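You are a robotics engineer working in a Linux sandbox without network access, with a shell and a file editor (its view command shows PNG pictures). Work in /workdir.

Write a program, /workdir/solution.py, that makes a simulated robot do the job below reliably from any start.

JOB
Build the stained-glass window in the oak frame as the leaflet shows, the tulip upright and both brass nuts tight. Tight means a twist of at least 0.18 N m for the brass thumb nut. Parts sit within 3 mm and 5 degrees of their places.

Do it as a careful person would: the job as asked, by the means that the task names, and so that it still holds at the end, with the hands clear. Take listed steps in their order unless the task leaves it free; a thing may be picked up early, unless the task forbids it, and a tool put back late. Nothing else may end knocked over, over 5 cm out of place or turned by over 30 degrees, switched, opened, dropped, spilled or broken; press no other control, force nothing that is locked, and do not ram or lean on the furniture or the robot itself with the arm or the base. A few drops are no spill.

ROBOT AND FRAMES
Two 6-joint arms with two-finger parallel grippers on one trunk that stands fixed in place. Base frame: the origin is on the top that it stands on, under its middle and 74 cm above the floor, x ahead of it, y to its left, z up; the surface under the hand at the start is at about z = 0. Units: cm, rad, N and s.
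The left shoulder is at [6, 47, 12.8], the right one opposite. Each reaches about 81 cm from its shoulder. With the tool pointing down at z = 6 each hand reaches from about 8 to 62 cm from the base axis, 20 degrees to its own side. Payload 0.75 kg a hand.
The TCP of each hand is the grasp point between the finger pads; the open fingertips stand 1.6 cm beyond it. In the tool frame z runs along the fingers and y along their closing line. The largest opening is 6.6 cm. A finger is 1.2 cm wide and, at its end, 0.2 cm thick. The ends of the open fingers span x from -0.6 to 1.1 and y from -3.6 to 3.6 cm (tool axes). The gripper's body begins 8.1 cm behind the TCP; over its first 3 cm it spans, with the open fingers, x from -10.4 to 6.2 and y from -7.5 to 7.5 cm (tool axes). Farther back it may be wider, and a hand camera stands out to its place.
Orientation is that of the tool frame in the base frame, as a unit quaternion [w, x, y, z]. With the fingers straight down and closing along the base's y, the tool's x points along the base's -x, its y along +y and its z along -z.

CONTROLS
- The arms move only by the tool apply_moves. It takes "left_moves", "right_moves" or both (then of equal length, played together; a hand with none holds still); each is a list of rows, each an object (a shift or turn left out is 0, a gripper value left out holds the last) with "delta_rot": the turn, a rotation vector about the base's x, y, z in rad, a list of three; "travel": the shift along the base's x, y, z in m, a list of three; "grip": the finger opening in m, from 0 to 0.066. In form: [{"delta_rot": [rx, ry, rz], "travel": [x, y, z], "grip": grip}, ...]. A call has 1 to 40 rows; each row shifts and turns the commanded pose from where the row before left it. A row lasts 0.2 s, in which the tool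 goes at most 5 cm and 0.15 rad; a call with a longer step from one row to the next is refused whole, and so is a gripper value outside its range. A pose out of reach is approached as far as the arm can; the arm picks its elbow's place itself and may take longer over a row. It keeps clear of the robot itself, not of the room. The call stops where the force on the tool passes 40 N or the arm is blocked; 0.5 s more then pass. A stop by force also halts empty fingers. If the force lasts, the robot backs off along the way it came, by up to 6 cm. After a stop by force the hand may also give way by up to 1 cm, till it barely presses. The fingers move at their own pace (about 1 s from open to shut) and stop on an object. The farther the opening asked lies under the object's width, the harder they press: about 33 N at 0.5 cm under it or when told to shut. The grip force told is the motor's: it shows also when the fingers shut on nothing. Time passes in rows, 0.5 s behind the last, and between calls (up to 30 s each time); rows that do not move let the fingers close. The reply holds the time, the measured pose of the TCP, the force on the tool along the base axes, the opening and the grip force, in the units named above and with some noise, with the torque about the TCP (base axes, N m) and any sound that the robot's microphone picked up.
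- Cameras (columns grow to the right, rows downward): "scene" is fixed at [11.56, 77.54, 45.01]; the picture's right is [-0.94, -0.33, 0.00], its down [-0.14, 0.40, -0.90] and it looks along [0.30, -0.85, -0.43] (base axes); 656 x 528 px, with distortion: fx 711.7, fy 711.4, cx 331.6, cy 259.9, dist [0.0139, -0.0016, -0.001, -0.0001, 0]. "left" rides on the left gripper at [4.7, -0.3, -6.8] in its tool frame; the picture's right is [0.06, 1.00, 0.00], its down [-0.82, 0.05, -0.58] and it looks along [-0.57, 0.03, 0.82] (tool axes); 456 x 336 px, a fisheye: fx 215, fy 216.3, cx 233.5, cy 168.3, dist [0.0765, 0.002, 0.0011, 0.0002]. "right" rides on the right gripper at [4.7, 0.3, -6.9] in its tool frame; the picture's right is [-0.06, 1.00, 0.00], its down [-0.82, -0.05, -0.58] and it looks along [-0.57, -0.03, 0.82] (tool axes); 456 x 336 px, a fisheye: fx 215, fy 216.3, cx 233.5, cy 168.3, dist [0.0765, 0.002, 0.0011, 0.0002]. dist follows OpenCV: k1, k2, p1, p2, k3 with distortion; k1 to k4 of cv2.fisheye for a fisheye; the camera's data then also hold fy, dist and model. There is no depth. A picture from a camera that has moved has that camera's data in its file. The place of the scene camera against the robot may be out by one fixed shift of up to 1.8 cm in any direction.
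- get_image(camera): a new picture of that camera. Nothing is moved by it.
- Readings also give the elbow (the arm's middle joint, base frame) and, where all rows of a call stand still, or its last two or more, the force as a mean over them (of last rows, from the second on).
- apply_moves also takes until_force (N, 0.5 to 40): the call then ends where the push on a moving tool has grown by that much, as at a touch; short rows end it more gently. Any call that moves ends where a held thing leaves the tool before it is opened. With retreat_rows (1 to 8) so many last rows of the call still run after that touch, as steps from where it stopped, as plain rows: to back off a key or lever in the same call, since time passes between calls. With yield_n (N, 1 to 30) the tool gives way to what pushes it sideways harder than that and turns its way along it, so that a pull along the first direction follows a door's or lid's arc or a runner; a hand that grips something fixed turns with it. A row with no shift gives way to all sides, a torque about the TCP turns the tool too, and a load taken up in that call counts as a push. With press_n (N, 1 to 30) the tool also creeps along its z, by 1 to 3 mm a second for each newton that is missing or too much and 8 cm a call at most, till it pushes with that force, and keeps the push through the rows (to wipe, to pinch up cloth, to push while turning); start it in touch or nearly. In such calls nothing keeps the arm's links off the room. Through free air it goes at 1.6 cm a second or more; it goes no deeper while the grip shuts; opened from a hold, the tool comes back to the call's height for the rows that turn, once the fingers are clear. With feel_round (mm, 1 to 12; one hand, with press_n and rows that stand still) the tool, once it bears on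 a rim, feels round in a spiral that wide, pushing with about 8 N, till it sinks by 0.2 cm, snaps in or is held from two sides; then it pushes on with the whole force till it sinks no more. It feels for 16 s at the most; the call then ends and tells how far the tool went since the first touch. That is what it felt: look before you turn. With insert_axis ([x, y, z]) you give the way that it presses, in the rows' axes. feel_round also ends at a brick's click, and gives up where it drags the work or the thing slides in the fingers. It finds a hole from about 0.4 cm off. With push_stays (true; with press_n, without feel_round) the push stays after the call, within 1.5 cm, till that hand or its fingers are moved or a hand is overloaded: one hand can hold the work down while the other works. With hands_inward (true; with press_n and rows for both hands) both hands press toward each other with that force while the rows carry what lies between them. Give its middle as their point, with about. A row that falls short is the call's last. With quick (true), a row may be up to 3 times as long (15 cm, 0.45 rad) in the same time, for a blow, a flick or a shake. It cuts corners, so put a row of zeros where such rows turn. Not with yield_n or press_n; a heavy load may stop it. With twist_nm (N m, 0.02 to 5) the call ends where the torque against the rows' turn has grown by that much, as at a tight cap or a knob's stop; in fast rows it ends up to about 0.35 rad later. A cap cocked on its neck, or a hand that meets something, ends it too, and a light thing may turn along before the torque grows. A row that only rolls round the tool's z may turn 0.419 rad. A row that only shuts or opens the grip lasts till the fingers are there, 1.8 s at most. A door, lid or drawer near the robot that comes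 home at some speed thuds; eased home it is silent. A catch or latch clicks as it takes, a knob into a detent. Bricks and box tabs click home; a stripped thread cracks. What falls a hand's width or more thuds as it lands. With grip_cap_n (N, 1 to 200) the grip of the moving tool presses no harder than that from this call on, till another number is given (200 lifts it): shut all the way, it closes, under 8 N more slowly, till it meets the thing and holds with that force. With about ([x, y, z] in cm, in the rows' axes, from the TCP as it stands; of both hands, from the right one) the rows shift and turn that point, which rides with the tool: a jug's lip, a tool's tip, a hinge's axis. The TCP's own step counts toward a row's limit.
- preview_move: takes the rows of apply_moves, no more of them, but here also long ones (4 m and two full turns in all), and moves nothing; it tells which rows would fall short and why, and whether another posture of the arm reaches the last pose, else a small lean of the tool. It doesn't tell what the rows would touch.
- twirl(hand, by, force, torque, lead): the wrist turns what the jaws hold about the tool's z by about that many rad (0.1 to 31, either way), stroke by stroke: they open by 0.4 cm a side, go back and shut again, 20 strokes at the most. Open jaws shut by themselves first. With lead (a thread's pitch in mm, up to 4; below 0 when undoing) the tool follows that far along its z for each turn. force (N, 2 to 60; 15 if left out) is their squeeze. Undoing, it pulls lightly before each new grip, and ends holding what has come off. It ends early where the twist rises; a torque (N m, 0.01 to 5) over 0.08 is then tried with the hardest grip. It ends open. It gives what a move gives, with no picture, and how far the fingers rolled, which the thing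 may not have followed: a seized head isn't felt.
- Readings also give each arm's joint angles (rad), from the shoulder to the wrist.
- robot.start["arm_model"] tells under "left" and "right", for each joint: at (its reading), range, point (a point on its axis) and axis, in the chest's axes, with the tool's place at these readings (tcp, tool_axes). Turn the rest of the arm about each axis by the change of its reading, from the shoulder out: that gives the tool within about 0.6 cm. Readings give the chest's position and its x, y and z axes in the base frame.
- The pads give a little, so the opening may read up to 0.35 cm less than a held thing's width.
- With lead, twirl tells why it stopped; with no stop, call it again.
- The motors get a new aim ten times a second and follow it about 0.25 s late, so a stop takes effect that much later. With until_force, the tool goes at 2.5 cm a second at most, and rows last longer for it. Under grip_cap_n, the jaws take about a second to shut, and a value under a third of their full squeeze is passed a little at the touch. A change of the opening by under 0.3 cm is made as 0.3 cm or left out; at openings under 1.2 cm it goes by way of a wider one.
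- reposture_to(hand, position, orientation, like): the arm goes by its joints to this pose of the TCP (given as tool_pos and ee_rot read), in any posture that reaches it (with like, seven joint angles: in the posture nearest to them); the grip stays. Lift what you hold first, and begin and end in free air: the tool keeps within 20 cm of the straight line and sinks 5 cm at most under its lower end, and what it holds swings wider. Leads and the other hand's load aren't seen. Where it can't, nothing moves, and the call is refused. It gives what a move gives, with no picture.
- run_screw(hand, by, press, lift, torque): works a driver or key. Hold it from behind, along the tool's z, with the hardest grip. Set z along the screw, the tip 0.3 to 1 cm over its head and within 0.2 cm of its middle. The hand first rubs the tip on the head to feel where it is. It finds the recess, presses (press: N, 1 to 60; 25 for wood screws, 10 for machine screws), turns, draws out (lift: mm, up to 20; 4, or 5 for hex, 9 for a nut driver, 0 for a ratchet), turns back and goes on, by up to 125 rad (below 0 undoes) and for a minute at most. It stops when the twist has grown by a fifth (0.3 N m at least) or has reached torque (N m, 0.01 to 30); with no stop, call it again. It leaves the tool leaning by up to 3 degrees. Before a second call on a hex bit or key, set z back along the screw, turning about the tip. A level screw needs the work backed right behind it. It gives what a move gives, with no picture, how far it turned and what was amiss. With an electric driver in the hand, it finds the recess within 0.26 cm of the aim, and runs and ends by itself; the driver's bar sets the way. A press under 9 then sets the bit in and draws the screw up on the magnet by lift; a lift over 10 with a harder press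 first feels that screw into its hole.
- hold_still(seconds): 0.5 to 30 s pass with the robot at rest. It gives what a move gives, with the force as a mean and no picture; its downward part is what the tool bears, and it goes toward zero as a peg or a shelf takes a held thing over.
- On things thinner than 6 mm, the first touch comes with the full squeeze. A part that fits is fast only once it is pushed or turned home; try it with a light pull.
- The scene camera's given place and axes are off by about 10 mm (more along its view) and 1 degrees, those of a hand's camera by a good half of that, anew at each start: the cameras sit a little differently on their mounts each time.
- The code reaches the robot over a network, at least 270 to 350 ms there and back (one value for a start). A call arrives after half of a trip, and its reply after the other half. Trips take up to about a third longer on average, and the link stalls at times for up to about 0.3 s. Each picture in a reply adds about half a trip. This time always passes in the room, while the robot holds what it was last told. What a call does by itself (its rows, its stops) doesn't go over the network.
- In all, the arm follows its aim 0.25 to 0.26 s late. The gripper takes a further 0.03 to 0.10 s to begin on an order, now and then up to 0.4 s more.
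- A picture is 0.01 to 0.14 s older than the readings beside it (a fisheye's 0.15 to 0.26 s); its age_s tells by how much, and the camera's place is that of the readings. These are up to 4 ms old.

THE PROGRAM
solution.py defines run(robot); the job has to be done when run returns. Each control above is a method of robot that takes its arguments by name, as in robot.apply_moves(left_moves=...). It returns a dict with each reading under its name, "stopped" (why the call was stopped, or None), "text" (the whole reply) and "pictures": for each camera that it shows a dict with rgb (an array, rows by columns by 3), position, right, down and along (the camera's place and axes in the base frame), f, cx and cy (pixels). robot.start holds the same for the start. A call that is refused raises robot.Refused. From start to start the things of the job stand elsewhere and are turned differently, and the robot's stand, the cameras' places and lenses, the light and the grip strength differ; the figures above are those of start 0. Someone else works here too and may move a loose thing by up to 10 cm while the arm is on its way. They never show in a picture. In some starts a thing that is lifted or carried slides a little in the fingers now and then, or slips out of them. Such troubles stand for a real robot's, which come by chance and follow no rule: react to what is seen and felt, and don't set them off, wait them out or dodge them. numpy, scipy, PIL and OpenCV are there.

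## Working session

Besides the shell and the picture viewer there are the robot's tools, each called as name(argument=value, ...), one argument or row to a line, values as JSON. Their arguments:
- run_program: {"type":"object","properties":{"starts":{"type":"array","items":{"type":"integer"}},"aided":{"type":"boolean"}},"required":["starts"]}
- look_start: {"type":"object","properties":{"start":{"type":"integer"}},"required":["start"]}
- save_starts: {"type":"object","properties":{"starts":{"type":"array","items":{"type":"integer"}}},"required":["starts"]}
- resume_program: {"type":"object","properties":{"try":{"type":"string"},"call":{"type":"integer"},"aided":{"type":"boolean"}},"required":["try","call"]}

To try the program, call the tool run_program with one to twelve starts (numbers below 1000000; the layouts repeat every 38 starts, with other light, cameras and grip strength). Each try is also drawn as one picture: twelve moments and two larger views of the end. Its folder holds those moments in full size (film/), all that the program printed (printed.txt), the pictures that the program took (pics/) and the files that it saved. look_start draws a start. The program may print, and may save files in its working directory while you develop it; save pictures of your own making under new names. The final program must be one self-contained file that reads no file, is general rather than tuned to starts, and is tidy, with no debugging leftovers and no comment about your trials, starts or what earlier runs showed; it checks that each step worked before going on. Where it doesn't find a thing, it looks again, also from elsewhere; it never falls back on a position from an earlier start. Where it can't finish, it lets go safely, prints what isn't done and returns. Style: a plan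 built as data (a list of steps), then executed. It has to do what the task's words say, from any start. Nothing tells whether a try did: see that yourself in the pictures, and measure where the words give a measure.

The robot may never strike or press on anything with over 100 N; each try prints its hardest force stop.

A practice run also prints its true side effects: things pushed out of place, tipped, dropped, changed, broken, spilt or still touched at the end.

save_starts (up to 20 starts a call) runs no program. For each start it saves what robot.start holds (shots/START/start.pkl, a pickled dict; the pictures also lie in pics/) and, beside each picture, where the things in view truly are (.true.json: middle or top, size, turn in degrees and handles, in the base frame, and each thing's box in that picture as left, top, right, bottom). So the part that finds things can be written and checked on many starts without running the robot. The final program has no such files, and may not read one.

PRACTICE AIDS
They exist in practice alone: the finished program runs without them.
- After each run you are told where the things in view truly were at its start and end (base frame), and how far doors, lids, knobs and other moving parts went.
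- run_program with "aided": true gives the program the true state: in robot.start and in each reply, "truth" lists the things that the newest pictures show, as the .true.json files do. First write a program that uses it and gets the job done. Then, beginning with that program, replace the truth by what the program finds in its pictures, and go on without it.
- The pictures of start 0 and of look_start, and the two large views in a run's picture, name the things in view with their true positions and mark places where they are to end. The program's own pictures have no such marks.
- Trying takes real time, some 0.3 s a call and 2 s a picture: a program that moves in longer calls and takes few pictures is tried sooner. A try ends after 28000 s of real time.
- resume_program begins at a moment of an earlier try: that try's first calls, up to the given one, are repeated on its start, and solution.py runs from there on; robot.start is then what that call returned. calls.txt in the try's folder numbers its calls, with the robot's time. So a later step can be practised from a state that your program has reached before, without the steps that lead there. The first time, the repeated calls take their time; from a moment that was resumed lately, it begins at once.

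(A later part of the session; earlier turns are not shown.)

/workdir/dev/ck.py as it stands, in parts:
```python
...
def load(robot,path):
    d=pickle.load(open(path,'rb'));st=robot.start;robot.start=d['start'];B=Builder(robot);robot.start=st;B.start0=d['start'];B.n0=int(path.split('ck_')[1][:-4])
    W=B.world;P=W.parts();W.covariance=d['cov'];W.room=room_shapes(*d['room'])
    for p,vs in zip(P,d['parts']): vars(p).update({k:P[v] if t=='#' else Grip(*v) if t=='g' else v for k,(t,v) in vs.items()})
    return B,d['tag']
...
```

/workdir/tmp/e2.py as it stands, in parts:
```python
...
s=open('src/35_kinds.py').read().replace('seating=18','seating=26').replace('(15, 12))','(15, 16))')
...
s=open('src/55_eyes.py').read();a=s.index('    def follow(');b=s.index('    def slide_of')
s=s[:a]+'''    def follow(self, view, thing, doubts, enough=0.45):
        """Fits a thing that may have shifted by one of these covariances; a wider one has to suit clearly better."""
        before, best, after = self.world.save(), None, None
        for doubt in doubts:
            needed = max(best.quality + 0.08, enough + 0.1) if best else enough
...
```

run_program(
  starts=[609,616,618,623,624,625,626,628,631,632,633,645],
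  aided=true,
)

```text
start 609: the program ran to its end; ended at 168 s after 46 calls; force stops 0; side effects: none; picture: runs/024_start609/film.png
truly, at the start (base frame, cm): oak frame middle [34.5, -1.0, 11.0], turned -90.0 degrees; long lead strip middle [43.7, -21.8, 10.0], turned -90.0 degrees; long lead strip middle [43.7, -27.7, 10.0], turned -90.0 degrees; short lead strip middle [43.4, -14.8, 0.6], turned 125.0 degrees; short lead strip middle [24.4, 5.0, 0.6], turned 8.0 degrees; short lead strip middle [18.6, -16.1, 0.6], turned 64.0 degrees; blue pane middle [31.4, 21.4, 4.6], turned -108.0 degrees; leaf pane middle [25.9, 32.2, 4.6], turned -108.0 degrees; blue pane middle [17.8, 34.8, 4.6], turned -108.0 degrees; amber pane middle [23.3, 24.0, 4.6], turned -108.0 degrees; tulip pane middle [15.2, 26.6, 4.6], turned -108.0 degrees; amber pane middle [34.0, 29.6, 4.6], turned -108.0 degrees; top rail middle [24.8, -37.1, 1.6], turned -92.0 degrees; brass thumb nut middle [52.6, -27.9, 1.5], turned -9.0 degrees; brass thumb nut middle [12.3, -27.4, 1.5], turned 174.0 degrees; pane rack middle [24.6, 28.1, 1.0], turned -108.0 degrees
truly, at the end (base frame, cm): oak frame middle [34.5, -1.0, 11.0], turned -90.0 degrees; long lead strip middle [21.0, -6.8, 9.2], turned 26.0 degrees; long lead strip middle [43.7, -27.7, 10.0], turned -90.0 degrees; short lead strip middle [43.4, -14.8, 0.6], turned 125.0 degrees; short lead strip middle [24.4, 5.0, 0.6], turned 8.0 degrees; short lead strip middle [18.6, -16.1, 0.6], turned 64.0 degrees; blue pane middle [31.4, 21.4, 4.6], turned -108.0 degrees; leaf pane middle [25.9, 32.2, 4.6], turned -108.0 degrees; blue pane middle [17.8, 34.8, 4.6], turned -108.0 degrees; amber pane middle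 [23.3, 24.0, 4.6], turned -108.0 degrees; tulip pane middle [15.2, 26.6, 4.6], turned -108.0 degrees; amber pane middle [34.0, 29.6, 4.6], turned -108.0 degrees; top rail middle [24.8, -37.1, 1.6], turned -92.0 degrees; brass thumb nut middle [12.3, -27.4, 1.5], turned 174.0 degrees; burr shaft middle [41.5, 52.5, 7.5], turned -90.0 degrees; crank middle [29.2, 52.5, 3.0], turned 0.0 degrees
done 0 t=167 cpu=18 ['CRASH ttr(B,"n0",0)}.pkl\',\'wb\'));log(\'CK\',B.robot.']

start 616: the program ran to its end; ended at 157 s after 44 calls; force stops 0; side effects: none; picture: runs/024_start616/film.png
truly, at the start (base frame, cm): oak frame middle [29.4, 1.1, 11.0], turned 59.0 degrees; long lead strip middle [42.7, -19.9, 10.0], turned -94.0 degrees; long lead strip middle [42.2, -25.8, 10.0], turned -94.0 degrees; short lead strip middle [48.5, -2.1, 0.6], turned 69.0 degrees; short lead strip middle [49.3, -25.4, 0.6], turned -116.0 degrees; short lead strip middle [18.3, -20.3, 0.6], turned 61.0 degrees; blue pane middle [39.2, 22.3, 4.6], turned -93.0 degrees; leaf pane middle [31.1, 31.4, 4.6], turned -93.0 degrees; blue pane middle [22.6, 31.8, 4.6], turned -93.0 degrees; amber pane middle [30.7, 22.8, 4.6], turned -93.0 degrees; tulip pane middle [22.2, 23.2, 4.6], turned -93.0 degrees; amber pane middle [39.6, 30.9, 4.6], turned -93.0 degrees; top rail middle [29.1, -36.6, 1.4], turned 149.0 degrees; brass thumb nut middle [56.6, 0.1, 1.5], turned 29.0 degrees; brass thumb nut middle [12.3, -13.2, 1.5], turned 65.0 degrees; strip board middle [32.1, -24.3, 1.9], turned -94.0 degrees
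truly, at the end (base frame, cm): oak frame middle [29.4, 1.1, 11.0], turned 59.0 degrees; long lead strip middle [41.2, -11.8, 9.2], turned -15.0 degrees; long lead strip middle [42.2, -25.8, 10.0], turned -94.0 degrees; short lead strip middle [48.5, -2.1, 0.6], turned 69.0 degrees; short lead strip middle [49.3, -25.4, 0.6], turned -116.0 degrees; short lead strip middle [18.3, -20.3, 0.6], turned 61.0 degrees; blue pane middle [39.2, 22.3, 4.6], turned -93.0 degrees; leaf pane middle [31.1, 31.4, 4.6], turned -93.0 degrees; blue pane middle [22.6, 31.8, 4.6], turned -93.0 degrees; amber pane middle [30.7, 22.8, 4.6], turned -93.0 degrees; tulip pane middle [22.2, 23.2, 4.6], turned -93.0 degrees; amber pane middle [39.6, 30.9, 4.6], turned -93.0 degrees; top rail middle [29.1, -36.6, 1.4], turned 149.0 degrees; brass thumb nut middle [56.6, 0.1, 1.5], turned 29.0 degrees; brass thumb nut middle [12.3, -13.2, 1.5], turned 65.0 degrees; burr shaft middle [41.5, 52.5, 7.5], turned -90.0 degrees
done 0 t=157 cpu=18 ['CRASH ttr(B,"n0",0)}.pkl\',\'wb\'));log(\'CK\',B.robot.']

start 618: the program ran to its end; ended at 148 s after 43 calls; force stops 0; side effects: none; picture: runs/024_start618/film.png
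truly, at the start (base frame, cm): oak frame middle [31.5, -7.4, 11.0], turned -89.0 degrees; long lead strip middle [42.3, -26.2, 10.0], turned -91.0 degrees; long lead strip middle [42.1, -32.1, 10.0], turned -91.0 degrees; short lead strip middle [18.0, -4.1, 0.6], turned -16.0 degrees; short lead strip middle [20.7, 4.8, 0.6], turned 104.0 degrees; short lead strip middle [15.1, -15.8, 0.6], turned 5.0 degrees; blue pane middle [37.5, 17.0, 4.6], turned -117.0 degrees; leaf pane middle [33.9, 28.5, 4.6], turned -117.0 degrees; blue pane middle [26.4, 32.4, 4.6], turned -117.0 degrees; amber pane middle [30.0, 20.9, 4.6], turned -117.0 degrees; tulip pane middle [22.4, 24.7, 4.6], turned -117.0 degrees; amber pane middle [41.5, 24.6, 4.6], turned -117.0 degrees; top rail middle [28.9, -42.3, 1.0], turned 178.0 degrees; brass thumb nut middle [42.9, 0.3, 1.5], turned -103.0 degrees; brass thumb nut middle [24.5, -26.9, 2.3], turned 34.0 degrees; pane rack middle [31.9, 24.7, 1.0], turned -117.0 degrees
truly, at the end (base frame, cm): oak frame middle [31.5, -7.4, 11.0], turned -89.0 degrees; long lead strip middle [42.8, -17.9, 9.2], turned 83.0 degrees; long lead strip middle [42.1, -32.1, 10.0], turned -91.0 degrees; short lead strip middle [18.0, -4.1, 0.6], turned -16.0 degrees; short lead strip middle [20.7, 4.8, 0.6], turned 104.0 degrees; short lead strip middle [15.1, -15.8, 0.6], turned 5.0 degrees; blue pane middle [37.5, 17.0, 4.6], turned -117.0 degrees; leaf pane middle [33.9, 28.5, 4.6], turned -117.0 degrees; blue pane middle [26.4, 32.4, 4.6], turned -117.0 degrees; amber pane middle [30.0, 20.9, 4.6], turned -117.0 degrees; tulip pane middle [22.4, 24.7, 4.6], turned -117.0 degrees; amber pane middle [41.5, 24.6, 4.6], turned -117.0 degrees; top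 rail middle [28.9, -42.3, 1.0], turned 178.0 degrees; brass thumb nut middle [42.9, 0.3, 1.5], turned -103.0 degrees; brass thumb nut middle [24.5, -26.9, 2.3], turned 34.0 degrees; burr shaft middle [41.5, 47.5, 7.5], turned -90.0 degrees
done 0 t=148 cpu=24 ['CRASH ttr(B,"n0",0)}.pkl\',\'wb\'));log(\'CK\',B.robot.']

start 623: the program ran to its end; ended at 140 s after 43 calls; force stops 0; side effects: none; picture: runs/024_start623/film.png
truly, at the start (base frame, cm): oak frame middle [38.7, -1.9, 11.0], turned -96.0 degrees; long lead strip middle [38.1, -26.9, 10.0], turned -100.0 degrees; long lead strip middle [37.2, -32.7, 10.0], turned -100.0 degrees; short lead strip middle [21.4, -13.2, 0.6], turned -171.0 degrees; short lead strip middle [51.9, -9.9, 0.6], turned -153.0 degrees; short lead strip middle [13.6, -11.1, 0.6], turned -90.0 degrees; blue pane middle [31.9, 20.6, 4.6], turned -118.0 degrees; leaf pane middle [28.4, 32.1, 4.6], turned -118.0 degrees; blue pane middle [20.9, 36.1, 4.6], turned -118.0 degrees; amber pane middle [24.4, 24.5, 4.6], turned -118.0 degrees; tulip pane middle [16.9, 28.5, 4.6], turned -118.0 degrees; amber pane middle [36.0, 28.2, 4.6], turned -118.0 degrees; top rail middle [10.6, -19.2, 1.3], turned 3.0 degrees; brass thumb nut middle [20.0, 1.3, 1.5], turned 161.0 degrees; brass thumb nut middle [48.3, -21.8, 1.5], turned 136.0 degrees; strip board middle [27.2, -30.3, 1.9], turned -100.0 degrees
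truly, at the end (base frame, cm): oak frame middle [38.7, -1.9, 11.0], turned -96.0 degrees; long lead strip middle [27.8, 20.3, 1.6], turned 98.0 degrees; long lead strip middle [37.1, -32.8, 10.0], turned -100.0 degrees; short lead strip middle [21.4, -13.2, 0.6], turned -171.0 degrees; short lead strip middle [51.9, -9.9, 0.6], turned -153.0 degrees; short lead strip middle [13.6, -11.1, 0.6], turned -90.0 degrees; blue pane middle [31.9, 20.6, 4.6], turned -118.0 degrees; leaf pane middle [28.3, 32.5, 4.6], turned -118.0 degrees; blue pane middle [20.9, 36.1, 4.6], turned -118.0 degrees; amber pane middle [24.2, 24.7, 4.6], turned -118.0 degrees; tulip pane middle [16.9, 28.5, 4.6], turned -118.0 degrees; amber pane middle [35.9, 28.2, 4.6], turned -118.0 degrees; top rail middle [10.6, -19.3, 1.0], turned 4.0 degrees; brass thumb nut middle [20.0, 1.3, 1.5], turned 161.0 degrees; brass thumb nut middle [48.3, -21.8, 1.5], turned 136.0 degrees; burr shaft middle [41.5, 52.5, 7.5], turned -90.0 degrees
done 0 t=140 cpu=19 ['CRASH ttr(B,"n0",0)}.pkl\',\'wb\'));log(\'CK\',B.robot.']

start 624: the program ran to its end; ended at 161 s after 44 calls; force stops 0; side effects: none; picture: runs/024_start624/film.png
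truly, at the start (base frame, cm): oak frame middle [38.6, -6.9, 11.0], turned -179.0 degrees; long lead strip middle [40.6, -26.1, 10.0], turned -90.0 degrees; long lead strip middle [40.6, -32.0, 10.0], turned -90.0 degrees; short lead strip middle [33.0, -36.1, 1.4], turned 105.0 degrees; short lead strip middle [12.9, -31.8, 0.6], turned 50.0 degrees; short lead strip middle [14.0, -9.4, 0.6], turned 86.0 degrees; blue pane middle [32.7, 9.3, 4.6], turned -96.0 degrees; leaf pane middle [25.2, 18.8, 4.6], turned -96.0 degrees; blue pane middle [16.7, 19.7, 4.6], turned -96.0 degrees; amber pane middle [24.2, 10.2, 4.6], turned -96.0 degrees; tulip pane middle [15.8, 11.2, 4.6], turned -96.0 degrees; amber pane middle [33.6, 17.8, 4.6], turned -96.0 degrees; top rail middle [17.7, -19.7, 1.0], turned -177.0 degrees; brass thumb nut middle [29.7, -43.4, 1.5], turned 157.0 degrees; brass thumb nut middle [44.9, -15.4, 1.5], turned -111.0 degrees; pane rack middle [24.7, 14.5, 1.0], turned -96.0 degrees
truly, at the end (base frame, cm): oak frame middle [38.6, -6.9, 11.0], turned -179.0 degrees; long lead strip middle [38.0, -18.0, 9.2], turned -19.0 degrees; long lead strip middle [40.5, -32.0, 10.0], turned -90.0 degrees; short lead strip middle [33.0, -36.1, 1.4], turned 105.0 degrees; short lead strip middle [12.9, -31.8, 0.6], turned 50.0 degrees; short lead strip middle [14.0, -9.4, 0.6], turned 86.0 degrees; blue pane middle [32.7, 9.3, 4.6], turned -96.0 degrees; leaf pane middle [25.2, 18.8, 4.6], turned -96.0 degrees; blue pane middle [16.7, 19.7, 4.6], turned -96.0 degrees; amber pane middle [24.2, 10.2, 4.6], turned -96.0 degrees; tulip pane middle [15.8, 11.2, 4.6], turned -96.0 degrees; amber pane middle [33.6, 17.8, 4.6], turned -96.0 degrees; top rail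 middle [17.7, -19.7, 1.0], turned -177.0 degrees; brass thumb nut middle [29.7, -43.4, 1.5], turned 157.0 degrees; brass thumb nut middle [44.9, -15.4, 1.5], turned -111.0 degrees; burr shaft middle [36.5, 47.5, 7.5], turned -90.0 degrees
done 0 t=161 cpu=23 ['CRASH ttr(B,"n0",0)}.pkl\',\'wb\'));log(\'CK\',B.robot.']

start 625: the program ran to its end; ended at 151 s after 43 calls; force stops 0; side effects: none; picture: runs/024_start625/film.png
truly, at the start (base frame, cm): oak frame middle [35.1, -3.2, 11.0], turned -93.0 degrees; long lead strip middle [48.8, -30.2, 10.0], turned -105.0 degrees; long lead strip middle [47.3, -35.9, 10.0], turned -105.0 degrees; short lead strip middle [26.0, -11.2, 0.6], turned -93.0 degrees; short lead strip middle [25.1, -29.7, 1.4], turned 148.0 degrees; short lead strip middle [19.2, 7.0, 0.6], turned -24.0 degrees; blue pane middle [37.4, 25.0, 4.6], turned -91.0 degrees; leaf pane middle [29.1, 33.7, 4.6], turned -91.0 degrees; blue pane middle [20.6, 33.9, 4.6], turned -91.0 degrees; amber pane middle [28.9, 25.1, 4.6], turned -91.0 degrees; tulip pane middle [20.4, 25.3, 4.6], turned -91.0 degrees; amber pane middle [37.6, 33.6, 4.6], turned -91.0 degrees; top rail middle [34.3, -46.5, 1.4], turned 56.0 degrees; brass thumb nut middle [44.5, -9.5, 1.5], turned 28.0 degrees; brass thumb nut middle [13.2, -20.7, 1.5], turned 137.0 degrees; strip board middle [37.5, -32.6, 1.9], turned -105.0 degrees
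truly, at the end (base frame, cm): oak frame middle [35.1, -3.2, 11.0], turned -93.0 degrees; long lead strip middle [15.7, -15.9, 0.5], turned 28.0 degrees; long lead strip middle [47.2, -35.9, 10.0], turned -105.0 degrees; short lead strip middle [26.0, -11.2, 0.6], turned -93.0 degrees; short lead strip middle [25.1, -29.7, 1.4], turned 148.0 degrees; short lead strip middle [19.2, 7.0, 0.6], turned -24.0 degrees; blue pane middle [37.4, 25.0, 4.6], turned -91.0 degrees; leaf pane middle [29.1, 33.7, 4.6], turned -91.0 degrees; blue pane middle [20.6, 33.9, 4.6], turned -91.0 degrees; amber pane middle [28.9, 25.1, 4.6], turned -91.0 degrees; tulip pane middle [20.4, 25.3, 4.6], turned -91.0 degrees; amber pane middle [37.6, 33.6, 4.6], turned -91.0 degrees; top rail middle [34.3, -46.5, 1.4], turned 56.0 degrees; brass thumb nut middle [44.5, -9.5, 1.5], turned 28.0 degrees; brass thumb nut middle [13.2, -20.7, 1.5], turned 137.0 degrees; burr shaft middle [41.5, 52.5, 7.5], turned -90.0 degrees
done 0 t=151 cpu=22 ['CRASH ttr(B,"n0",0)}.pkl\',\'wb\'));log(\'CK\',B.robot.']

start 626: the program ran to its end; ended at 172 s after 46 calls; force stops 0; side effects: none; picture: runs/024_start626/film.png
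truly, at the start (base frame, cm): oak frame middle [29.2, 6.2, 11.0], turned -163.0 degrees; long lead strip middle [39.7, -25.1, 10.0], turned -84.0 degrees; long lead strip middle [40.3, -31.0, 10.0], turned -84.0 degrees; short lead strip middle [29.8, -22.7, 1.3], turned -92.0 degrees; short lead strip middle [25.3, -14.0, 0.6], turned 118.0 degrees; short lead strip middle [14.3, -25.2, 0.6], turned 129.0 degrees; blue pane middle [35.7, 26.2, 4.6], turned -75.0 degrees; leaf pane middle [25.3, 32.4, 4.6], turned -75.0 degrees; blue pane middle [17.1, 30.3, 4.6], turned -75.0 degrees; amber pane middle [27.5, 24.1, 4.6], turned -75.0 degrees; tulip pane middle [19.3, 22.0, 4.6], turned -75.0 degrees; amber pane middle [33.6, 34.6, 4.6], turned -75.0 degrees; top rail middle [31.6, -45.1, 1.4], turned -68.0 degrees; brass thumb nut middle [44.1, -15.3, 1.5], turned -105.0 degrees; brass thumb nut middle [57.8, -27.1, 1.5], turned -66.0 degrees; strip board middle [30.0, -31.3, 1.9], turned -84.0 degrees
truly, at the end (base frame, cm): oak frame middle [29.2, 6.2, 11.0], turned -163.0 degrees; long lead strip middle [44.1, -8.0, 9.2], turned 1.0 degrees; long lead strip middle [40.2, -31.0, 10.0], turned -84.0 degrees; short lead strip middle [29.7, -22.7, 1.3], turned -93.0 degrees; short lead strip middle [25.3, -14.0, 0.6], turned 118.0 degrees; short lead strip middle [14.3, -25.2, 0.6], turned 129.0 degrees; blue pane middle [35.7, 26.2, 4.6], turned -75.0 degrees; leaf pane middle [25.3, 32.4, 4.6], turned -75.0 degrees; blue pane middle [17.1, 30.3, 4.6], turned -75.0 degrees; amber pane middle [27.5, 24.1, 4.6], turned -75.0 degrees; tulip pane middle [19.3, 22.0, 4.6], turned -75.0 degrees; amber pane middle [33.6, 34.6, 4.6], turned -75.0 degrees; top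 rail middle [31.5, -45.2, 1.4], turned -67.0 degrees; brass thumb nut middle [44.1, -15.3, 1.5], turned -105.0 degrees; brass thumb nut middle [57.8, -27.1, 1.5], turned -66.0 degrees; burr shaft middle [41.5, 52.5, 7.5], turned -90.0 degrees
done 0 t=172 cpu=22 ['CRASH ttr(B,"n0",0)}.pkl\',\'wb\'));log(\'CK\',B.robot.']

start 628: the program ran to its end; ended at 151 s after 44 calls; force stops 0; side effects: none; picture: runs/024_start628/film.png
truly, at the start (base frame, cm): oak frame middle [34.8, -3.4, 11.0], turned -91.0 degrees; long lead strip middle [48.3, -24.5, 10.0], turned -79.0 degrees; long lead strip middle [49.5, -30.3, 10.0], turned -79.0 degrees; short lead strip middle [22.4, -15.9, 0.6], turned 24.0 degrees; short lead strip middle [19.7, -24.8, 0.6], turned -100.0 degrees; short lead strip middle [46.2, -12.8, 0.6], turned 113.0 degrees; blue pane middle [40.8, 20.9, 4.6], turned -97.0 degrees; leaf pane middle [33.4, 30.5, 4.6], turned -97.0 degrees; blue pane middle [24.9, 31.5, 4.6], turned -97.0 degrees; amber pane middle [32.4, 22.0, 4.6], turned -97.0 degrees; tulip pane middle [23.9, 23.0, 4.6], turned -97.0 degrees; amber pane middle [41.8, 29.5, 4.6], turned -97.0 degrees; top rail middle [30.4, -43.3, 1.4], turned -12.0 degrees; brass thumb nut middle [56.4, -8.8, 1.5], turned -7.0 degrees; brass thumb nut middle [25.1, 6.9, 1.5], turned 131.0 degrees; pane rack middle [32.9, 26.2, 1.0], turned -97.0 degrees
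truly, at the end (base frame, cm): oak frame middle [34.8, -3.4, 11.0], turned -91.0 degrees; long lead strip middle [16.4, 1.1, 9.2], turned 22.0 degrees; long lead strip middle [49.5, -30.3, 10.0], turned -79.0 degrees; short lead strip middle [22.4, -15.9, 0.6], turned 24.0 degrees; short lead strip middle [19.7, -24.8, 0.6], turned -100.0 degrees; short lead strip middle [46.2, -12.8, 0.6], turned 113.0 degrees; blue pane middle [40.8, 20.9, 4.6], turned -97.0 degrees; leaf pane middle [33.4, 30.5, 4.6], turned -97.0 degrees; blue pane middle [24.9, 31.5, 4.6], turned -97.0 degrees; amber pane middle [32.4, 22.0, 4.6], turned -97.0 degrees; tulip pane middle [23.9, 23.0, 4.6], turned -97.0 degrees; amber pane middle [41.8, 29.5, 4.6], turned -97.0 degrees; top rail middle [30.4, -43.3, 1.4], turned -12.0 degrees; brass thumb nut middle [56.4, -8.8, 1.5], turned -7.0 degrees; brass thumb nut middle [25.1, 6.9, 1.5], turned 131.0 degrees; burr shaft middle [41.5, 52.5, 7.5], turned -90.0 degrees
done 0 t=151 cpu=19 ['CRASH ttr(B,"n0",0)}.pkl\',\'wb\'));log(\'CK\',B.robot.']

start 631: the program ran to its end; ended at 168 s after 46 calls; force stops 0; side effects: none; picture: runs/024_start631/film.png
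truly, at the start (base frame, cm): oak frame middle [35.9, -1.4, 11.0], turned -89.0 degrees; long lead strip middle [43.1, -23.7, 10.0], turned -91.0 degrees; long lead strip middle [42.9, -29.6, 10.0], turned -91.0 degrees; short lead strip middle [24.6, -14.2, 0.6], turned -32.0 degrees; short lead strip middle [44.9, -5.5, 0.6], turned -133.0 degrees; short lead strip middle [36.1, -41.5, 0.6], turned 78.0 degrees; blue pane middle [44.6, 25.6, 4.6], turned -70.0 degrees; leaf pane middle [33.7, 30.8, 4.6], turned -70.0 degrees; blue pane middle [25.7, 28.0, 4.6], turned -70.0 degrees; amber pane middle [36.6, 22.7, 4.6], turned -70.0 degrees; tulip pane middle [28.6, 19.9, 4.6], turned -70.0 degrees; amber pane middle [41.7, 33.7, 4.6], turned -70.0 degrees; top rail middle [32.6, -34.7, 1.8], turned -1.0 degrees; brass thumb nut middle [18.5, -8.6, 1.5], turned -59.0 degrees; brass thumb nut middle [20.2, -2.8, 1.5], turned 169.0 degrees; strip board middle [32.7, -28.7, 1.9], turned -91.0 degrees
truly, at the end (base frame, cm): oak frame middle [35.9, -1.4, 11.0], turned -89.0 degrees; long lead strip middle [24.2, -0.5, 0.5], turned 22.0 degrees; long lead strip middle [43.0, -29.6, 10.0], turned -91.0 degrees; short lead strip middle [24.6, -14.2, 0.6], turned -32.0 degrees; short lead strip middle [44.9, -5.5, 0.6], turned -133.0 degrees; short lead strip middle [36.1, -41.5, 0.6], turned 78.0 degrees; blue pane middle [44.6, 25.6, 4.6], turned -70.0 degrees; leaf pane middle [33.7, 30.8, 4.6], turned -70.0 degrees; blue pane middle [25.7, 28.0, 4.6], turned -70.0 degrees; amber pane middle [36.6, 22.7, 4.6], turned -70.0 degrees; tulip pane middle [28.6, 19.9, 4.6], turned -70.0 degrees; amber pane middle [41.7, 33.7, 4.6], turned -70.0 degrees; top rail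 middle [32.6, -34.7, 1.8], turned -1.0 degrees; brass thumb nut middle [18.5, -8.6, 1.5], turned -59.0 degrees; brass thumb nut middle [20.2, -2.8, 1.5], turned 169.0 degrees; burr shaft middle [41.5, 52.5, 7.5], turned -90.0 degrees
done 0 t=168 cpu=18 ['CRASH ttr(B,"n0",0)}.pkl\',\'wb\'));log(\'CK\',B.robot.']

start 632: the program ran to its end; ended at 149 s after 41 calls; force stops 0; side effects: wh ll long0 is still touched; picture: runs/024_start632/film.png
truly, at the start (base frame, cm): oak frame middle [34.0, 1.3, 11.0], turned 143.0 degrees; long lead strip middle [43.7, -21.8, 10.0], turned -90.0 degrees; long lead strip middle [43.7, -27.7, 10.0], turned -90.0 degrees; short lead strip middle [24.6, -20.6, 1.4], turned -54.0 degrees; short lead strip middle [52.9, -13.8, 0.6], turned -161.0 degrees; short lead strip middle [16.9, -26.2, 0.6], turned 70.0 degrees; blue pane middle [31.4, 20.7, 4.6], turned -103.0 degrees; leaf pane middle [25.0, 31.0, 4.6], turned -103.0 degrees; blue pane middle [16.8, 32.9, 4.6], turned -103.0 degrees; amber pane middle [23.1, 22.6, 4.6], turned -103.0 degrees; tulip pane middle [14.8, 24.5, 4.6], turned -103.0 degrees; amber pane middle [33.3, 29.1, 4.6], turned -103.0 degrees; top rail middle [43.7, -38.6, 1.0], turned 174.0 degrees; brass thumb nut middle [40.1, -33.0, 2.3], turned 129.0 degrees; brass thumb nut middle [28.8, -32.5, 2.3], turned -168.0 degrees; strip board middle [33.5, -27.0, 1.9], turned -90.0 degrees
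truly, at the end (base frame, cm): oak frame middle [34.0, 1.3, 11.0], turned 143.0 degrees; long lead strip middle [32.8, -41.0, 31.0], turned 108.0 degrees; long lead strip middle [43.7, -27.7, 10.0], turned -90.0 degrees; short lead strip middle [24.6, -20.6, 1.4], turned -54.0 degrees; short lead strip middle [52.9, -13.8, 0.6], turned -161.0 degrees; short lead strip middle [16.9, -26.2, 0.6], turned 70.0 degrees; blue pane middle [31.4, 20.7, 4.6], turned -103.0 degrees; leaf pane middle [25.0, 31.0, 4.6], turned -103.0 degrees; blue pane middle [16.8, 32.9, 4.6], turned -103.0 degrees; amber pane middle [23.1, 22.6, 4.6], turned -103.0 degrees; tulip pane middle [14.8, 24.5, 4.6], turned -103.0 degrees; amber pane middle [33.3, 29.1, 4.6], turned -103.0 degrees; top rail middle [43.7, -38.6, 1.0], turned 174.0 degrees; brass thumb nut middle [40.1, -33.0, 2.3], turned 129.0 degrees; brass thumb nut middle [28.8, -32.5, 2.3], turned -168.0 degrees; burr shaft middle [41.5, 52.5, 7.5], turned -90.0 degrees
done 0 t=149 cpu=17 ['0@40:the long strip has slid in the fingers', 'CRASH ttr(B,"n0",0)}.pkl\',\'wb\'));log(\'CK\',B.robot.']

start 633: the program ran to its end; ended at 318 s after 93 calls; force stops 0; side effects: none; picture: runs/024_start633/film.png
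truly, at the start (base frame, cm): oak frame middle [50.6, -4.3, 11.0], turned -174.0 degrees; long lead strip middle [45.2, -23.5, 10.0], turned -89.0 degrees; long lead strip middle [45.4, -29.4, 10.0], turned -89.0 degrees; short lead strip middle [32.0, -33.9, 1.4], turned 109.0 degrees; short lead strip middle [27.2, -2.1, 0.6], turned -101.0 degrees; short lead strip middle [50.6, -20.2, 0.6], turned -94.0 degrees; blue pane middle [40.2, 23.3, 4.6], turned -83.0 degrees; leaf pane middle [30.7, 30.9, 4.6], turned -83.0 degrees; blue pane middle [22.3, 29.9, 4.6], turned -83.0 degrees; amber pane middle [31.7, 22.3, 4.6], turned -83.0 degrees; tulip pane middle [23.3, 21.3, 4.6], turned -83.0 degrees; amber pane middle [39.2, 31.8, 4.6], turned -83.0 degrees; top rail middle [18.9, -12.6, 1.0], turned -7.0 degrees; brass thumb nut middle [48.8, 8.1, 1.5], turned 2.0 degrees; brass thumb nut middle [6.4, -20.6, 1.5], turned 81.0 degrees; pane rack middle [31.2, 26.6, 1.0], turned -83.0 degrees
truly, at the end (base frame, cm): oak frame middle [47.7, -6.4, 11.0], turned -164.0 degrees; long lead strip middle [8.2, -27.3, 0.5], turned 50.0 degrees; long lead strip middle [45.4, -29.4, 10.0], turned -89.0 degrees; short lead strip middle [32.0, -33.9, 1.4], turned 109.0 degrees; short lead strip middle [27.2, -2.1, 0.6], turned -101.0 degrees; short lead strip middle [50.6, -20.2, 0.6], turned -94.0 degrees; blue pane middle [40.2, 23.3, 4.6], turned -83.0 degrees; leaf pane middle [30.7, 30.9, 4.6], turned -83.0 degrees; blue pane middle [22.3, 29.9, 4.6], turned -83.0 degrees; amber pane middle [31.7, 22.3, 4.6], turned -83.0 degrees; tulip pane middle [23.3, 21.3, 4.6], turned -83.0 degrees; amber pane middle [39.2, 31.8, 4.6], turned -83.0 degrees; top rail middle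 [18.9, -12.6, 1.0], turned -7.0 degrees; brass thumb nut middle [48.8, 8.1, 1.5], turned 2.0 degrees; brass thumb nut middle [6.4, -20.6, 1.5], turned 81.0 degrees; burr shaft middle [41.5, 52.5, 7.5], turned -90.0 degrees
done 0 t=318 cpu=31 ['0@40:a move was refused: row 1 steps farther than ', 'CRASH ttr(B,"n0",0)}.pkl\',\'wb\'));log(\'CK\',B.robot.']

start 645: the program ran to its end; ended at 889 s after 327 calls; force stops 0; side effects: none; picture: runs/024_start645/film.png
truly, at the start (base frame, cm): oak frame middle [13.1, 0.0, 11.0], turned -80.0 degrees; long lead strip middle [41.9, -25.1, 10.0], turned -67.0 degrees; long lead strip middle [44.3, -30.5, 10.0], turned -67.0 degrees; short lead strip middle [28.2, -43.4, 1.4], turned 31.0 degrees; short lead strip middle [45.3, -18.2, 0.6], turned -179.0 degrees; short lead strip middle [22.8, -27.4, 0.8], turned 134.0 degrees; blue pane middle [42.1, 14.1, 4.6], turned -110.0 degrees; leaf pane middle [37.0, 25.1, 4.6], turned -110.0 degrees; blue pane middle [29.0, 28.0, 4.6], turned -110.0 degrees; amber pane middle [34.1, 17.0, 4.6], turned -110.0 degrees; tulip pane middle [26.1, 19.9, 4.6], turned -110.0 degrees; amber pane middle [45.0, 22.2, 4.6], turned -110.0 degrees; top rail middle [36.8, -11.8, 1.0], turned -178.0 degrees; brass thumb nut middle [23.2, -18.7, 1.5], turned -6.0 degrees; brass thumb nut middle [26.1, -38.9, 2.3], turned 135.0 degrees; pane rack middle [35.6, 21.0, 1.0], turned -110.0 degrees
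truly, at the end (base frame, cm): oak frame middle [16.1, -2.2, 11.0], turned -79.0 degrees; long lead strip middle [16.8, -5.3, 10.0], turned 101.0 degrees; long lead strip middle [15.5, 1.0, 10.0], turned 101.0 degrees; short lead strip middle [28.2, -43.4, 1.4], turned 31.0 degrees; short lead strip middle [45.3, -18.2, 0.6], turned -179.0 degrees; short lead strip middle [22.8, -27.4, 0.8], turned 134.0 degrees; blue pane middle [25.9, -0.9, 0.2], turned -55.0 degrees; leaf pane middle [16.1, -2.1, 7.2], turned 101.0 degrees; blue pane middle [17.4, -8.5, 7.2], turned 101.0 degrees; amber pane middle [34.1, 17.0, 4.6], turned -110.0 degrees; tulip pane middle [26.1, 19.9, 4.6], turned -110.0 degrees; amber pane middle [45.0, 22.2, 4.6], turned -110.0 degrees; top rail middle [36.8, -11.8, 1.0], turned -178.0 degrees; brass thumb nut middle [23.2, -18.7, 1.5], turned -6.0 degrees; brass thumb nut middle [26.1, -38.9, 2.3], turned 135.0 degrees; burr shaft middle [41.5, 47.5, 7.5], turned -90.0 degrees
done 4 t=888 cpu=57 ['CRASH ttr(B,"n0",0)}.pkl\',\'wb\'));log(\'CK\',B.robot.']
```

```bash
cd /workdir; for r in 023 024; do ls -l --time-style=full-iso runs/${r}_*/ck_*.pkl | awk '{print $7}' | sort | sed -n '1p;$p'; done; for d in runs/023* runs/024_start609; do echo $d; grep -A12 "^Traceback" $d/log.txt | grep -v "^END\|pic\|\^\^" | tail -3 | cut -c1-170; done; head -1 runs/023_start562/log.txt
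```

```text
01:37:11.244297959
01:48:37.379509295
01:55:02.549475761
02:17:40.245119806
runs/023_start536
    try: at(step)
  File "solution.py", line 2631, in attempt
    self.fitting.insert(step, part)
runs/023_start539
    H.put_down(part.parent,B.planner.resting_places(part,part.parent,H.held_grip(part.parent))[0]);break
IndexError: list index out of range

runs/023_start544
    try: at(step)
  File "solution.py", line 2631, in attempt
    self.fitting.insert(step, part)
runs/023_start546
    try: at(step)
  File "solution.py", line 2631, in attempt
    self.fitting.insert(step, part)
runs/023_start553
    H.put_down(part.parent,B.planner.resting_places(part,part.parent,H.held_grip(part.parent))[0]);break
IndexError: list index out of range

runs/023_start554
    H.put_down(part.parent,B.planner.resting_places(part,part.parent,H.held_grip(part.parent))[0]);break
IndexError: list index out of range

runs/023_start559
    H.put_down(part.parent,B.planner.resting_places(part,part.parent,H.held_grip(part.parent))[0]);break
IndexError: list index out of range

runs/023_start562
 PUTDOWN 171 [15.95 12.28  0.  ]
    held-err 174 [ 0.14 -0.04 -0.04] tilt 1 1
  hold 174 2.35 [ 0.05  0.18 -0.04 32.07 -1.22 31.41]
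runs/023_start564
    H.put_down(part.parent,B.planner.resting_places(part,part.parent,H.held_grip(part.parent))[0]);break
IndexError: list index out of range

runs/023_start566
    H.put_down(part.parent,B.planner.resting_places(part,part.parent,H.held_grip(part.parent))[0]);break
IndexError: list index out of range

runs/023_start567
    H.put_down(part.parent,B.planner.resting_places(part,part.parent,H.held_grip(part.parent))[0]);break
IndexError: list index out of range

runs/023_start568

 PUTDOWN 114 [ 16.28 -33.98   1.68]
  hold 117 2.32 [  0.42   2.2    1.34  98.26  -0.23 -35.44]
runs/024_start609
    try: at(step)
  File "solution.py", line 2631, in attempt
    self.fitting.insert(step, part)
NUMBER 562 /workdir/runs/023_start562
```

```bash
cd /workdir && grep -vE "^  pic|^   try|^CK|held-err|  see " runs/023_start562/log.txt | cut -c1-200 | head -75
```

```text
NUMBER 562 /workdir/runs/023_start562
survey []
STEP 5 DROPTEST short strip
  reach 27 short strip [ 35.17 -41.42   0.61] right w 0.9 open 2.9 cost 3.29 askew [0. 0. 0.] misses 0
  shut 36 0.78 lean 3 [-0.05 -0.   -0.03 -0.    0.07 -0.  ]
  hold 38 0.78 [-0.04  0.04  0.03  1.14 -0.75  0.12]
DROP 39 short strip [ 35.53 -40.77  17.22]
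TROUBLE 41 the short strip has slipped out of the fingers
 SEARCH 41 short strip [ 35.53 -40.77  17.23]
    TRUTH 44 short lead strip [ 36.1 -42.3   0.5] -144.0 90
 found 46 [ 36.26 -42.12   0.43] [0.05 1.   0.04]
  reach 46 short strip [ 36.26 -42.12   0.43] right w 1.2 open 3.2 cost 7.13 askew [0. 0. 0.] misses 0
  shut 54 1.1 lean 35 [ 0.06  0.09 -0.    0.   -0.   -0.01]
  hold 56 1.08 [ 0.18  0.01  0.03  0.5  -0.74  0.71]
 HANDOVER 56
TROUBLE 58 the short strip has slipped out of the fingers
 SEARCH 58 short strip [ 38.29 -41.73  19.07]
    TRUTH 61 short lead strip [ 37.8 -37.    0.5] -8.0 90
 found 63 [ 38.05 -36.73   0.52] [-0.05  0.99 -0.09]
  reach 63 short strip [ 38.05 -36.73   0.52] right w 6.0 open 6.6 cost 13.3 askew [0. 0. 0.] misses 0
TROUBLE 72 the fingers missed the short strip
 SEARCH 72 short strip [ 38.31 -37.58   0.55]
    TRUTH 74 short lead strip [ 38.3 -36.9   0.5] -5.0 90
 found 76 [ 38.53 -36.69   0.4 ] [-0.    1.    0.03]
  reach 76 short strip [ 38.53 -36.69   0.4 ] right w 6.0 open 6.6 cost 13.56 askew [  0.52   0.08 -17.99] misses 1
TROUBLE 85 the fingers missed the short strip
 SEARCH 85 short strip [ 38.5  -36.75   0.53]
 found 89 [ 38.63 -36.68   0.61] [-0.01  1.   -0.  ]
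  reach 89 short strip [ 38.63 -36.68   0.61] right w 1.2 open 2.5 cost 11.8 askew [0. 0. 0.] misses 2
  shut 99 1.01 lean 29 [ 0.18 -0.21  0.   -0.    0.    1.07]
  hold 101 0.99 [ 0.34 -0.04 -0.09  2.18 -0.43  0.68]
 HANDOVER 101
  hold 104 0.99 [ 0.34 -0.05 -0.08  1.82  0.39  0.97]
  reach 104 short strip [22.68 10.22 34.31] left w 0.9 open 2.9 cost 6.27 askew [0. 0. 0.] misses 2
  shut 112 1.06 lean 119 [ 0.06  0.1  -0.    0.    0.    0.43]
  hold 115 0.78 [  0.23   0.01   1.41   0.53 -14.95   0.6 ]
 HANDOVER 115
  hold 120 0.78 [  0.23   0.01   1.62   0.59 -16.86   0.32]
  reach 120 short strip [33.72  4.03 24.92] right w 1.2 open 3.2 cost 12.27 askew [0. 0. 0.] misses 2
TROUBLE 130 the fingers missed the short strip
 PUTDOWN 130 [20.87  5.99  0.45]
  hold 134 0.78 [  0.16   0.     2.05  -0.43 -19.88  -0.05]
STEP 12 DROPTEST brass nut
  reach 139 brass nut [44.72 12.48  1.49] left w 2.56 open 4.6 cost 1.43 askew [0. 0. 0.] misses 0
    TRUTH 143 short lead strip [20.5  7.2  0.6] -108.0 180
  shut 147 2.44 lean 40 [ 0.13 -0.04  0.1  -0.02 -0.07  0.  ]
  hold 149 2.44 [ 0.02  0.   -0.14  0.15  0.83  0.04]
DROP 150 brass nut [46.21 11.95 10.92]
  SOUND ['heard: thud']
TROUBLE 152 the brass nut has slipped out of the fingers
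 SEARCH 152 brass nut [46.34 11.92 11.18]
    TRUTH 155 brass thumb nut [47.  11.3  1.5] 170.0 0
 found 157 [47.   11.63  1.67] [-0.02 -0.02  1.  ]
  reach 157 brass nut [47.   11.63  1.67] left w 2.56 open 3.9 cost 8.01 askew [-12.   0.  -0.] misses 0
  shut 167 2.44 lean 42 [-0.05  0.03  0.08  0.05  0.09  0.  ]
    TRUTH 169 window leaflet [58.9 21.7 13.3] -92.0 0
  hold 169 2.35 [ 0.09  0.1  -0.16  3.48  1.04 -2.78]
 over 170 release 0.0 lean 41 frame-err [0.11 0.18]
  hold 171 2.35 [ 0.06  0.18 -0.06 32.22 -1.32 31.45]
RECOVERED 12 True
Traceback (most recent call last):
  File "solution.py", line 2818, in run
    H.put_down(part.parent,B.planner.resting_places(part,part.parent,H.held_grip(part.parent))[0]);break
                           ~~~~~~~~~~~~~~~~~~~~~~~~~~~~~~~~~~~~~~~~~~~~~~~~~~~~~~~~~~~~~~~~~~~^^^
IndexError: list index out of range

 PUTDOWN 171 [15.95 12.28  0.  ]
  hold 174 2.35 [ 0.05  0.18 -0.04 32.07 -1.22 31.41]
END 12 ['5@41:the short strip has slipped out of the fingers', '5@58:the short strip has slipped out of the fingers', '5@72:the fingers missed the short strip', '5@85:the fingers missed the short stri
```

```bash
cd /workdir && grep -vE "^  pic|^   try|^CK|held-err|  see " runs/024_start633/log.txt | cut -c1-260 | head -32; echo; grep -vE "^   try|^CK|  see " runs/024_start632/log.txt | cut -c1-200 | head -24
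```

```text
NUMBER 0 /workdir/runs/024_start633
survey []
STEP 0 long strip
 DRAG 25 [50.69 -4.24] [-10.3    0.6    5.95] [48.39 -6.34]
  reach 26 oak frame [50.69 -4.24 10.95] left w 2.3 open 4.3 cost 1.27 askew [0. 0. 0.] misses 0
TROUBLE 40 a move was refused: row 1 steps farther than a row can; nothing moved
 SEARCH 40 oak frame [50.69 -4.24 10.96]
    TRUTH 44 oak frame [47.5 -5.7 11. ] -167.0 0
 found 47 [47.58 -5.61 10.95] [ 0. -0.  1.]
 DRAG 47 [47.58 -5.61] [-10.3    0.95   5.35] [48.29 -5.99]
  reach 49 oak frame [47.58 -5.61 10.95] left w 2.3 open 4.3 cost 5.32 askew [0. 0. 0.] misses 1
 SEARCH 64 oak frame [47.87 -6.22 10.95]
    TRUTH 68 oak frame [47.7 -6.4 11. ] -164.0 0
 found 70 [47.73 -6.29 10.95] [ 0. -0.  1.]
 dragged 70 [47.73 -6.29] [0.96 0.27]
  reach 70 long strip [ 45.29 -23.58  10.  ] right w 1.2 open 3.2 cost 0.9 askew [0. 0. 0.] misses 0
  shut 79 1.15 lean 50 [ 0.   -0.06 -0.03  0.09  0.    0.  ]
   SLIDE -1.5
  hold 81 1.15 [1.15 0.   1.04 0.18 1.19 0.24]
   SLIDE 0.5
  hold 83 1.15 [ 0.74 -0.    0.8   0.32  1.15  0.35]
Traceback (most recent call last):
  File "solution.py", line 2824, in run
    cur['k']=k;log('STEP',k,PLAN[k].part);dump(B,k);B.carry_out(PLAN[k])
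                                                    ~~~~~~~~~~~^^^^^^^^^
  File "solution.py", line 2639, in carry_out
    return self.attempt(step)
           ~~~~~~~~~~~~^^^^^^
  File "solution.py", line 2800, in attempt
    try: at(step)
         ~~^^^^^^
  File "solution.py", line 2631, in attempt

NUMBER 0 /workdir/runs/024_start632
survey []
STEP 0 long strip
  reach 27 long strip [ 43.4  -21.79  10.  ] right w 1.2 open 3.2 cost 7.84 askew [0. 0. 0.] misses 0
  pic 27 r  oa0.71 st0.57 st0.89 pa0.68 br0.74 br0.74 sh0.76 sh0.77 sh0.64
  pic 31 r  st0.87 lo0.90
  pic 33 r  st0.88 lo0.87
  shut 35 1.15 lean 50 [ 0.   -0.05 -0.05 -0.08  0.   -0.  ]
    held-err 37 [-0.23 -0.01  0.1 ] tilt 1 1
  hold 37 1.15 [-0.12  0.   -0.03  0.24  0.97  0.36]
 HANDOVER 37
  pic 37 r  lo0.81
    held-err 40 [-0.57 -0.08 -0.04] tilt 84 83
   SLIDE -1.5
  hold 40 1.15 [-1.21 -0.02  0.91  0.03  0.43  0.52]
TROUBLE 40 the long strip has slid in the fingers
Traceback (most recent call last):
  File "solution.py", line 2800, in attempt
    try: at(step)
         ~~^^^^^^
  File "solution.py", line 2630, in attempt
    part = self.fetch(step, parts)
  File "solution.py", line 2619, in fetch
    self.hands.hand_over(part, pick, meeting)
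```

```bash
cd /workdir && grep -B3 -A3 "SLIDE" runs/024_start6{33,45,09,16,18,23,24,25,26,28,31}/log.txt runs/023*/log.txt | grep -E "SLIDE|held-err|hold" | cut -c6-150 | head -50; cat dev/ov.py; grep -h "held-err" runs/024_start632/log.txt
```

```text
024_start633/log.txt-    held-err 81 [-0.08 -0.   -0.  ] tilt 0 0
024_start633/log.txt:   SLIDE -1.5
024_start633/log.txt-  hold 81 1.15 [1.15 0.   1.04 0.18 1.19 0.24]
024_start633/log.txt-    held-err 83 [ 0.02  0.   -1.54] tilt 0 1
024_start633/log.txt:   SLIDE 0.5
024_start633/log.txt-  hold 83 1.15 [ 0.74 -0.    0.8   0.32  1.15  0.35]
024_start633/log.txt-    held-err 87 [ 0.03  0.13 -1.02] tilt 0 1
024_start633/log.txt:   SLIDE 0.75
024_start633/log.txt-  hold 87 1.15 [ 0.14 -0.    0.36  0.42  1.03  0.35]
024_start645/log.txt-    held-err 80 [0.18 0.7  0.07] tilt 0 0
024_start645/log.txt:   SLIDE -0.5
024_start645/log.txt-  hold 80 1.15 [-0.9   0.02  0.2   1.19 -0.75 -0.17]
024_start645/log.txt-    held-err 82 [ 0.07  0.58 -0.83] tilt 1 1
024_start645/log.txt-    held-err 84 [ 0.55  0.73 -0.11] tilt 85 85
024_start645/log.txt:   SLIDE 0.25
024_start645/log.txt-  hold 84 1.15 [-0.69  0.03  0.12  1.62  1.07 -0.01]
024_start645/log.txt-  hold 145 1.15 [   0.49   -0.01    1.74    0.26 -178.53   -0.01]
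024_start645/log.txt-    held-err 146 [-0.06  0.59 -0.26] tilt 179 1
024_start645/log.txt:   SLIDE 0.5
024_start645/log.txt-    held-err 148 [-0.19  0.41 -0.03] tilt 180 0
024_start616/log.txt-    held-err 35 [ 0.4   0.42 -0.05] tilt 0 0
024_start616/log.txt:   SLIDE -0.5
024_start616/log.txt-  hold 35 1.17 [-0.31  0.01  0.2   0.08  0.43  0.18]
024_start616/log.txt-    held-err 38 [ 0.45  0.24 -0.14] tilt 1 1
024_start616/log.txt:   SLIDE -0.5
024_start616/log.txt-  hold 38 1.17 [-0.5   0.01  0.38  0.09  0.61  0.25]
024_start618/log.txt-    held-err 38 [ 0.08 -0.24 -0.09] tilt 1 1
024_start618/log.txt:   SLIDE 1.75
024_start618/log.txt-  hold 38 1.18 [-0.21 -0.01 -1.11  0.03  0.46  0.31]
"""ov.py run ncol scale call[:x,y,w,h] ... -> tmp/s.png (negative scale: no overlay)"""
import sys,pickle,cv2,numpy as np,glob
run,n,s=sys.argv[1],int(sys.argv[2]),float(sys.argv[3]);ims=[];plain=s<0;s=abs(s)
cols=[(255,0,255),(255,255,0),(0,0,255),(0,255,255),(255,0,0),(0,255,0)]
for a in sys.argv[4:]:
    c,*crop=a.split(':');png,pts,txt=pickle.load(open(f'/workdir/runs/{run}/ov/{c}.pkl','rb'))
    im=cv2.resize(cv2.imdecode(png,1)[:,:,::-1],None,fx=s,fy=s,interpolation=cv2.INTER_CUBIC)
    for k,P in enumerate([] if plain else pts):
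        for u in P: cv2.circle(im,tuple(np.round(((u+.5)*s-.5)*8).astype(int).tolist()),5 if s<2 else 7,cols[k%6],-1,cv2.LINE_AA,3)
    if crop:
        x,y,w,h=map(int,crop[0].split(','));x=int(np.clip(x-w/2,0,456-w));y=int(np.clip(y-h/2,0,336-h));im=im[int(y*s):int(y*s)+int(h*s),int(x*s):int(x*s)+int(w*s)].copy()
    cv2.putText(im,txt,(3,14),0,.45,(0,0,0),3);cv2.putText(im,txt,(3,14),0,.45,(255,255,255),1);ims.append(im)
while len(ims)%n: ims.append(ims[0]*0)
cv2.imwrite('/workdir/tmp/s.png',np.vstack([np.hstack(ims[i:i+n]) for i in range(0,len(ims),n)]))
    held-err 37 [-0.23 -0.01  0.1 ] tilt 1 1
    held-err 40 [-0.57 -0.08 -0.04] tilt 84 83
```

```bash
cd /workdir && python3 - <<'EOF'
import pickle,cv2,numpy as np
ims=[]
for run,c in (('024_start633',81),('024_start633',83),('024_start632',37),('024_start632',40),('024_start618',38),('024_start616',35)):
    png,pts,txt=pickle.load(open(f'runs/{run}/ov/{c}.pkl','rb'));s=1.5
    im=cv2.resize(cv2.imdecode(png,1)[:,:,::-1],None,fx=s,fy=s,interpolation=cv2.INTER_CUBIC)
    for P in pts:
        for u in P: cv2.circle(im,tuple(np.round(((u+.5)*s-.5)*8).astype(int).tolist()),4,(255,0,255),-1,cv2.LINE_AA,3)
    cv2.putText(im,run[-3:]+' '+txt,(3,14),0,.5,(0,0,255),1);ims.append(im)
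cv2.imwrite('tmp/s.png',np.vstack([np.hstack(ims[i:i+2]) for i in (0,2,4)]))
EOF
```

```text
(no output)
```

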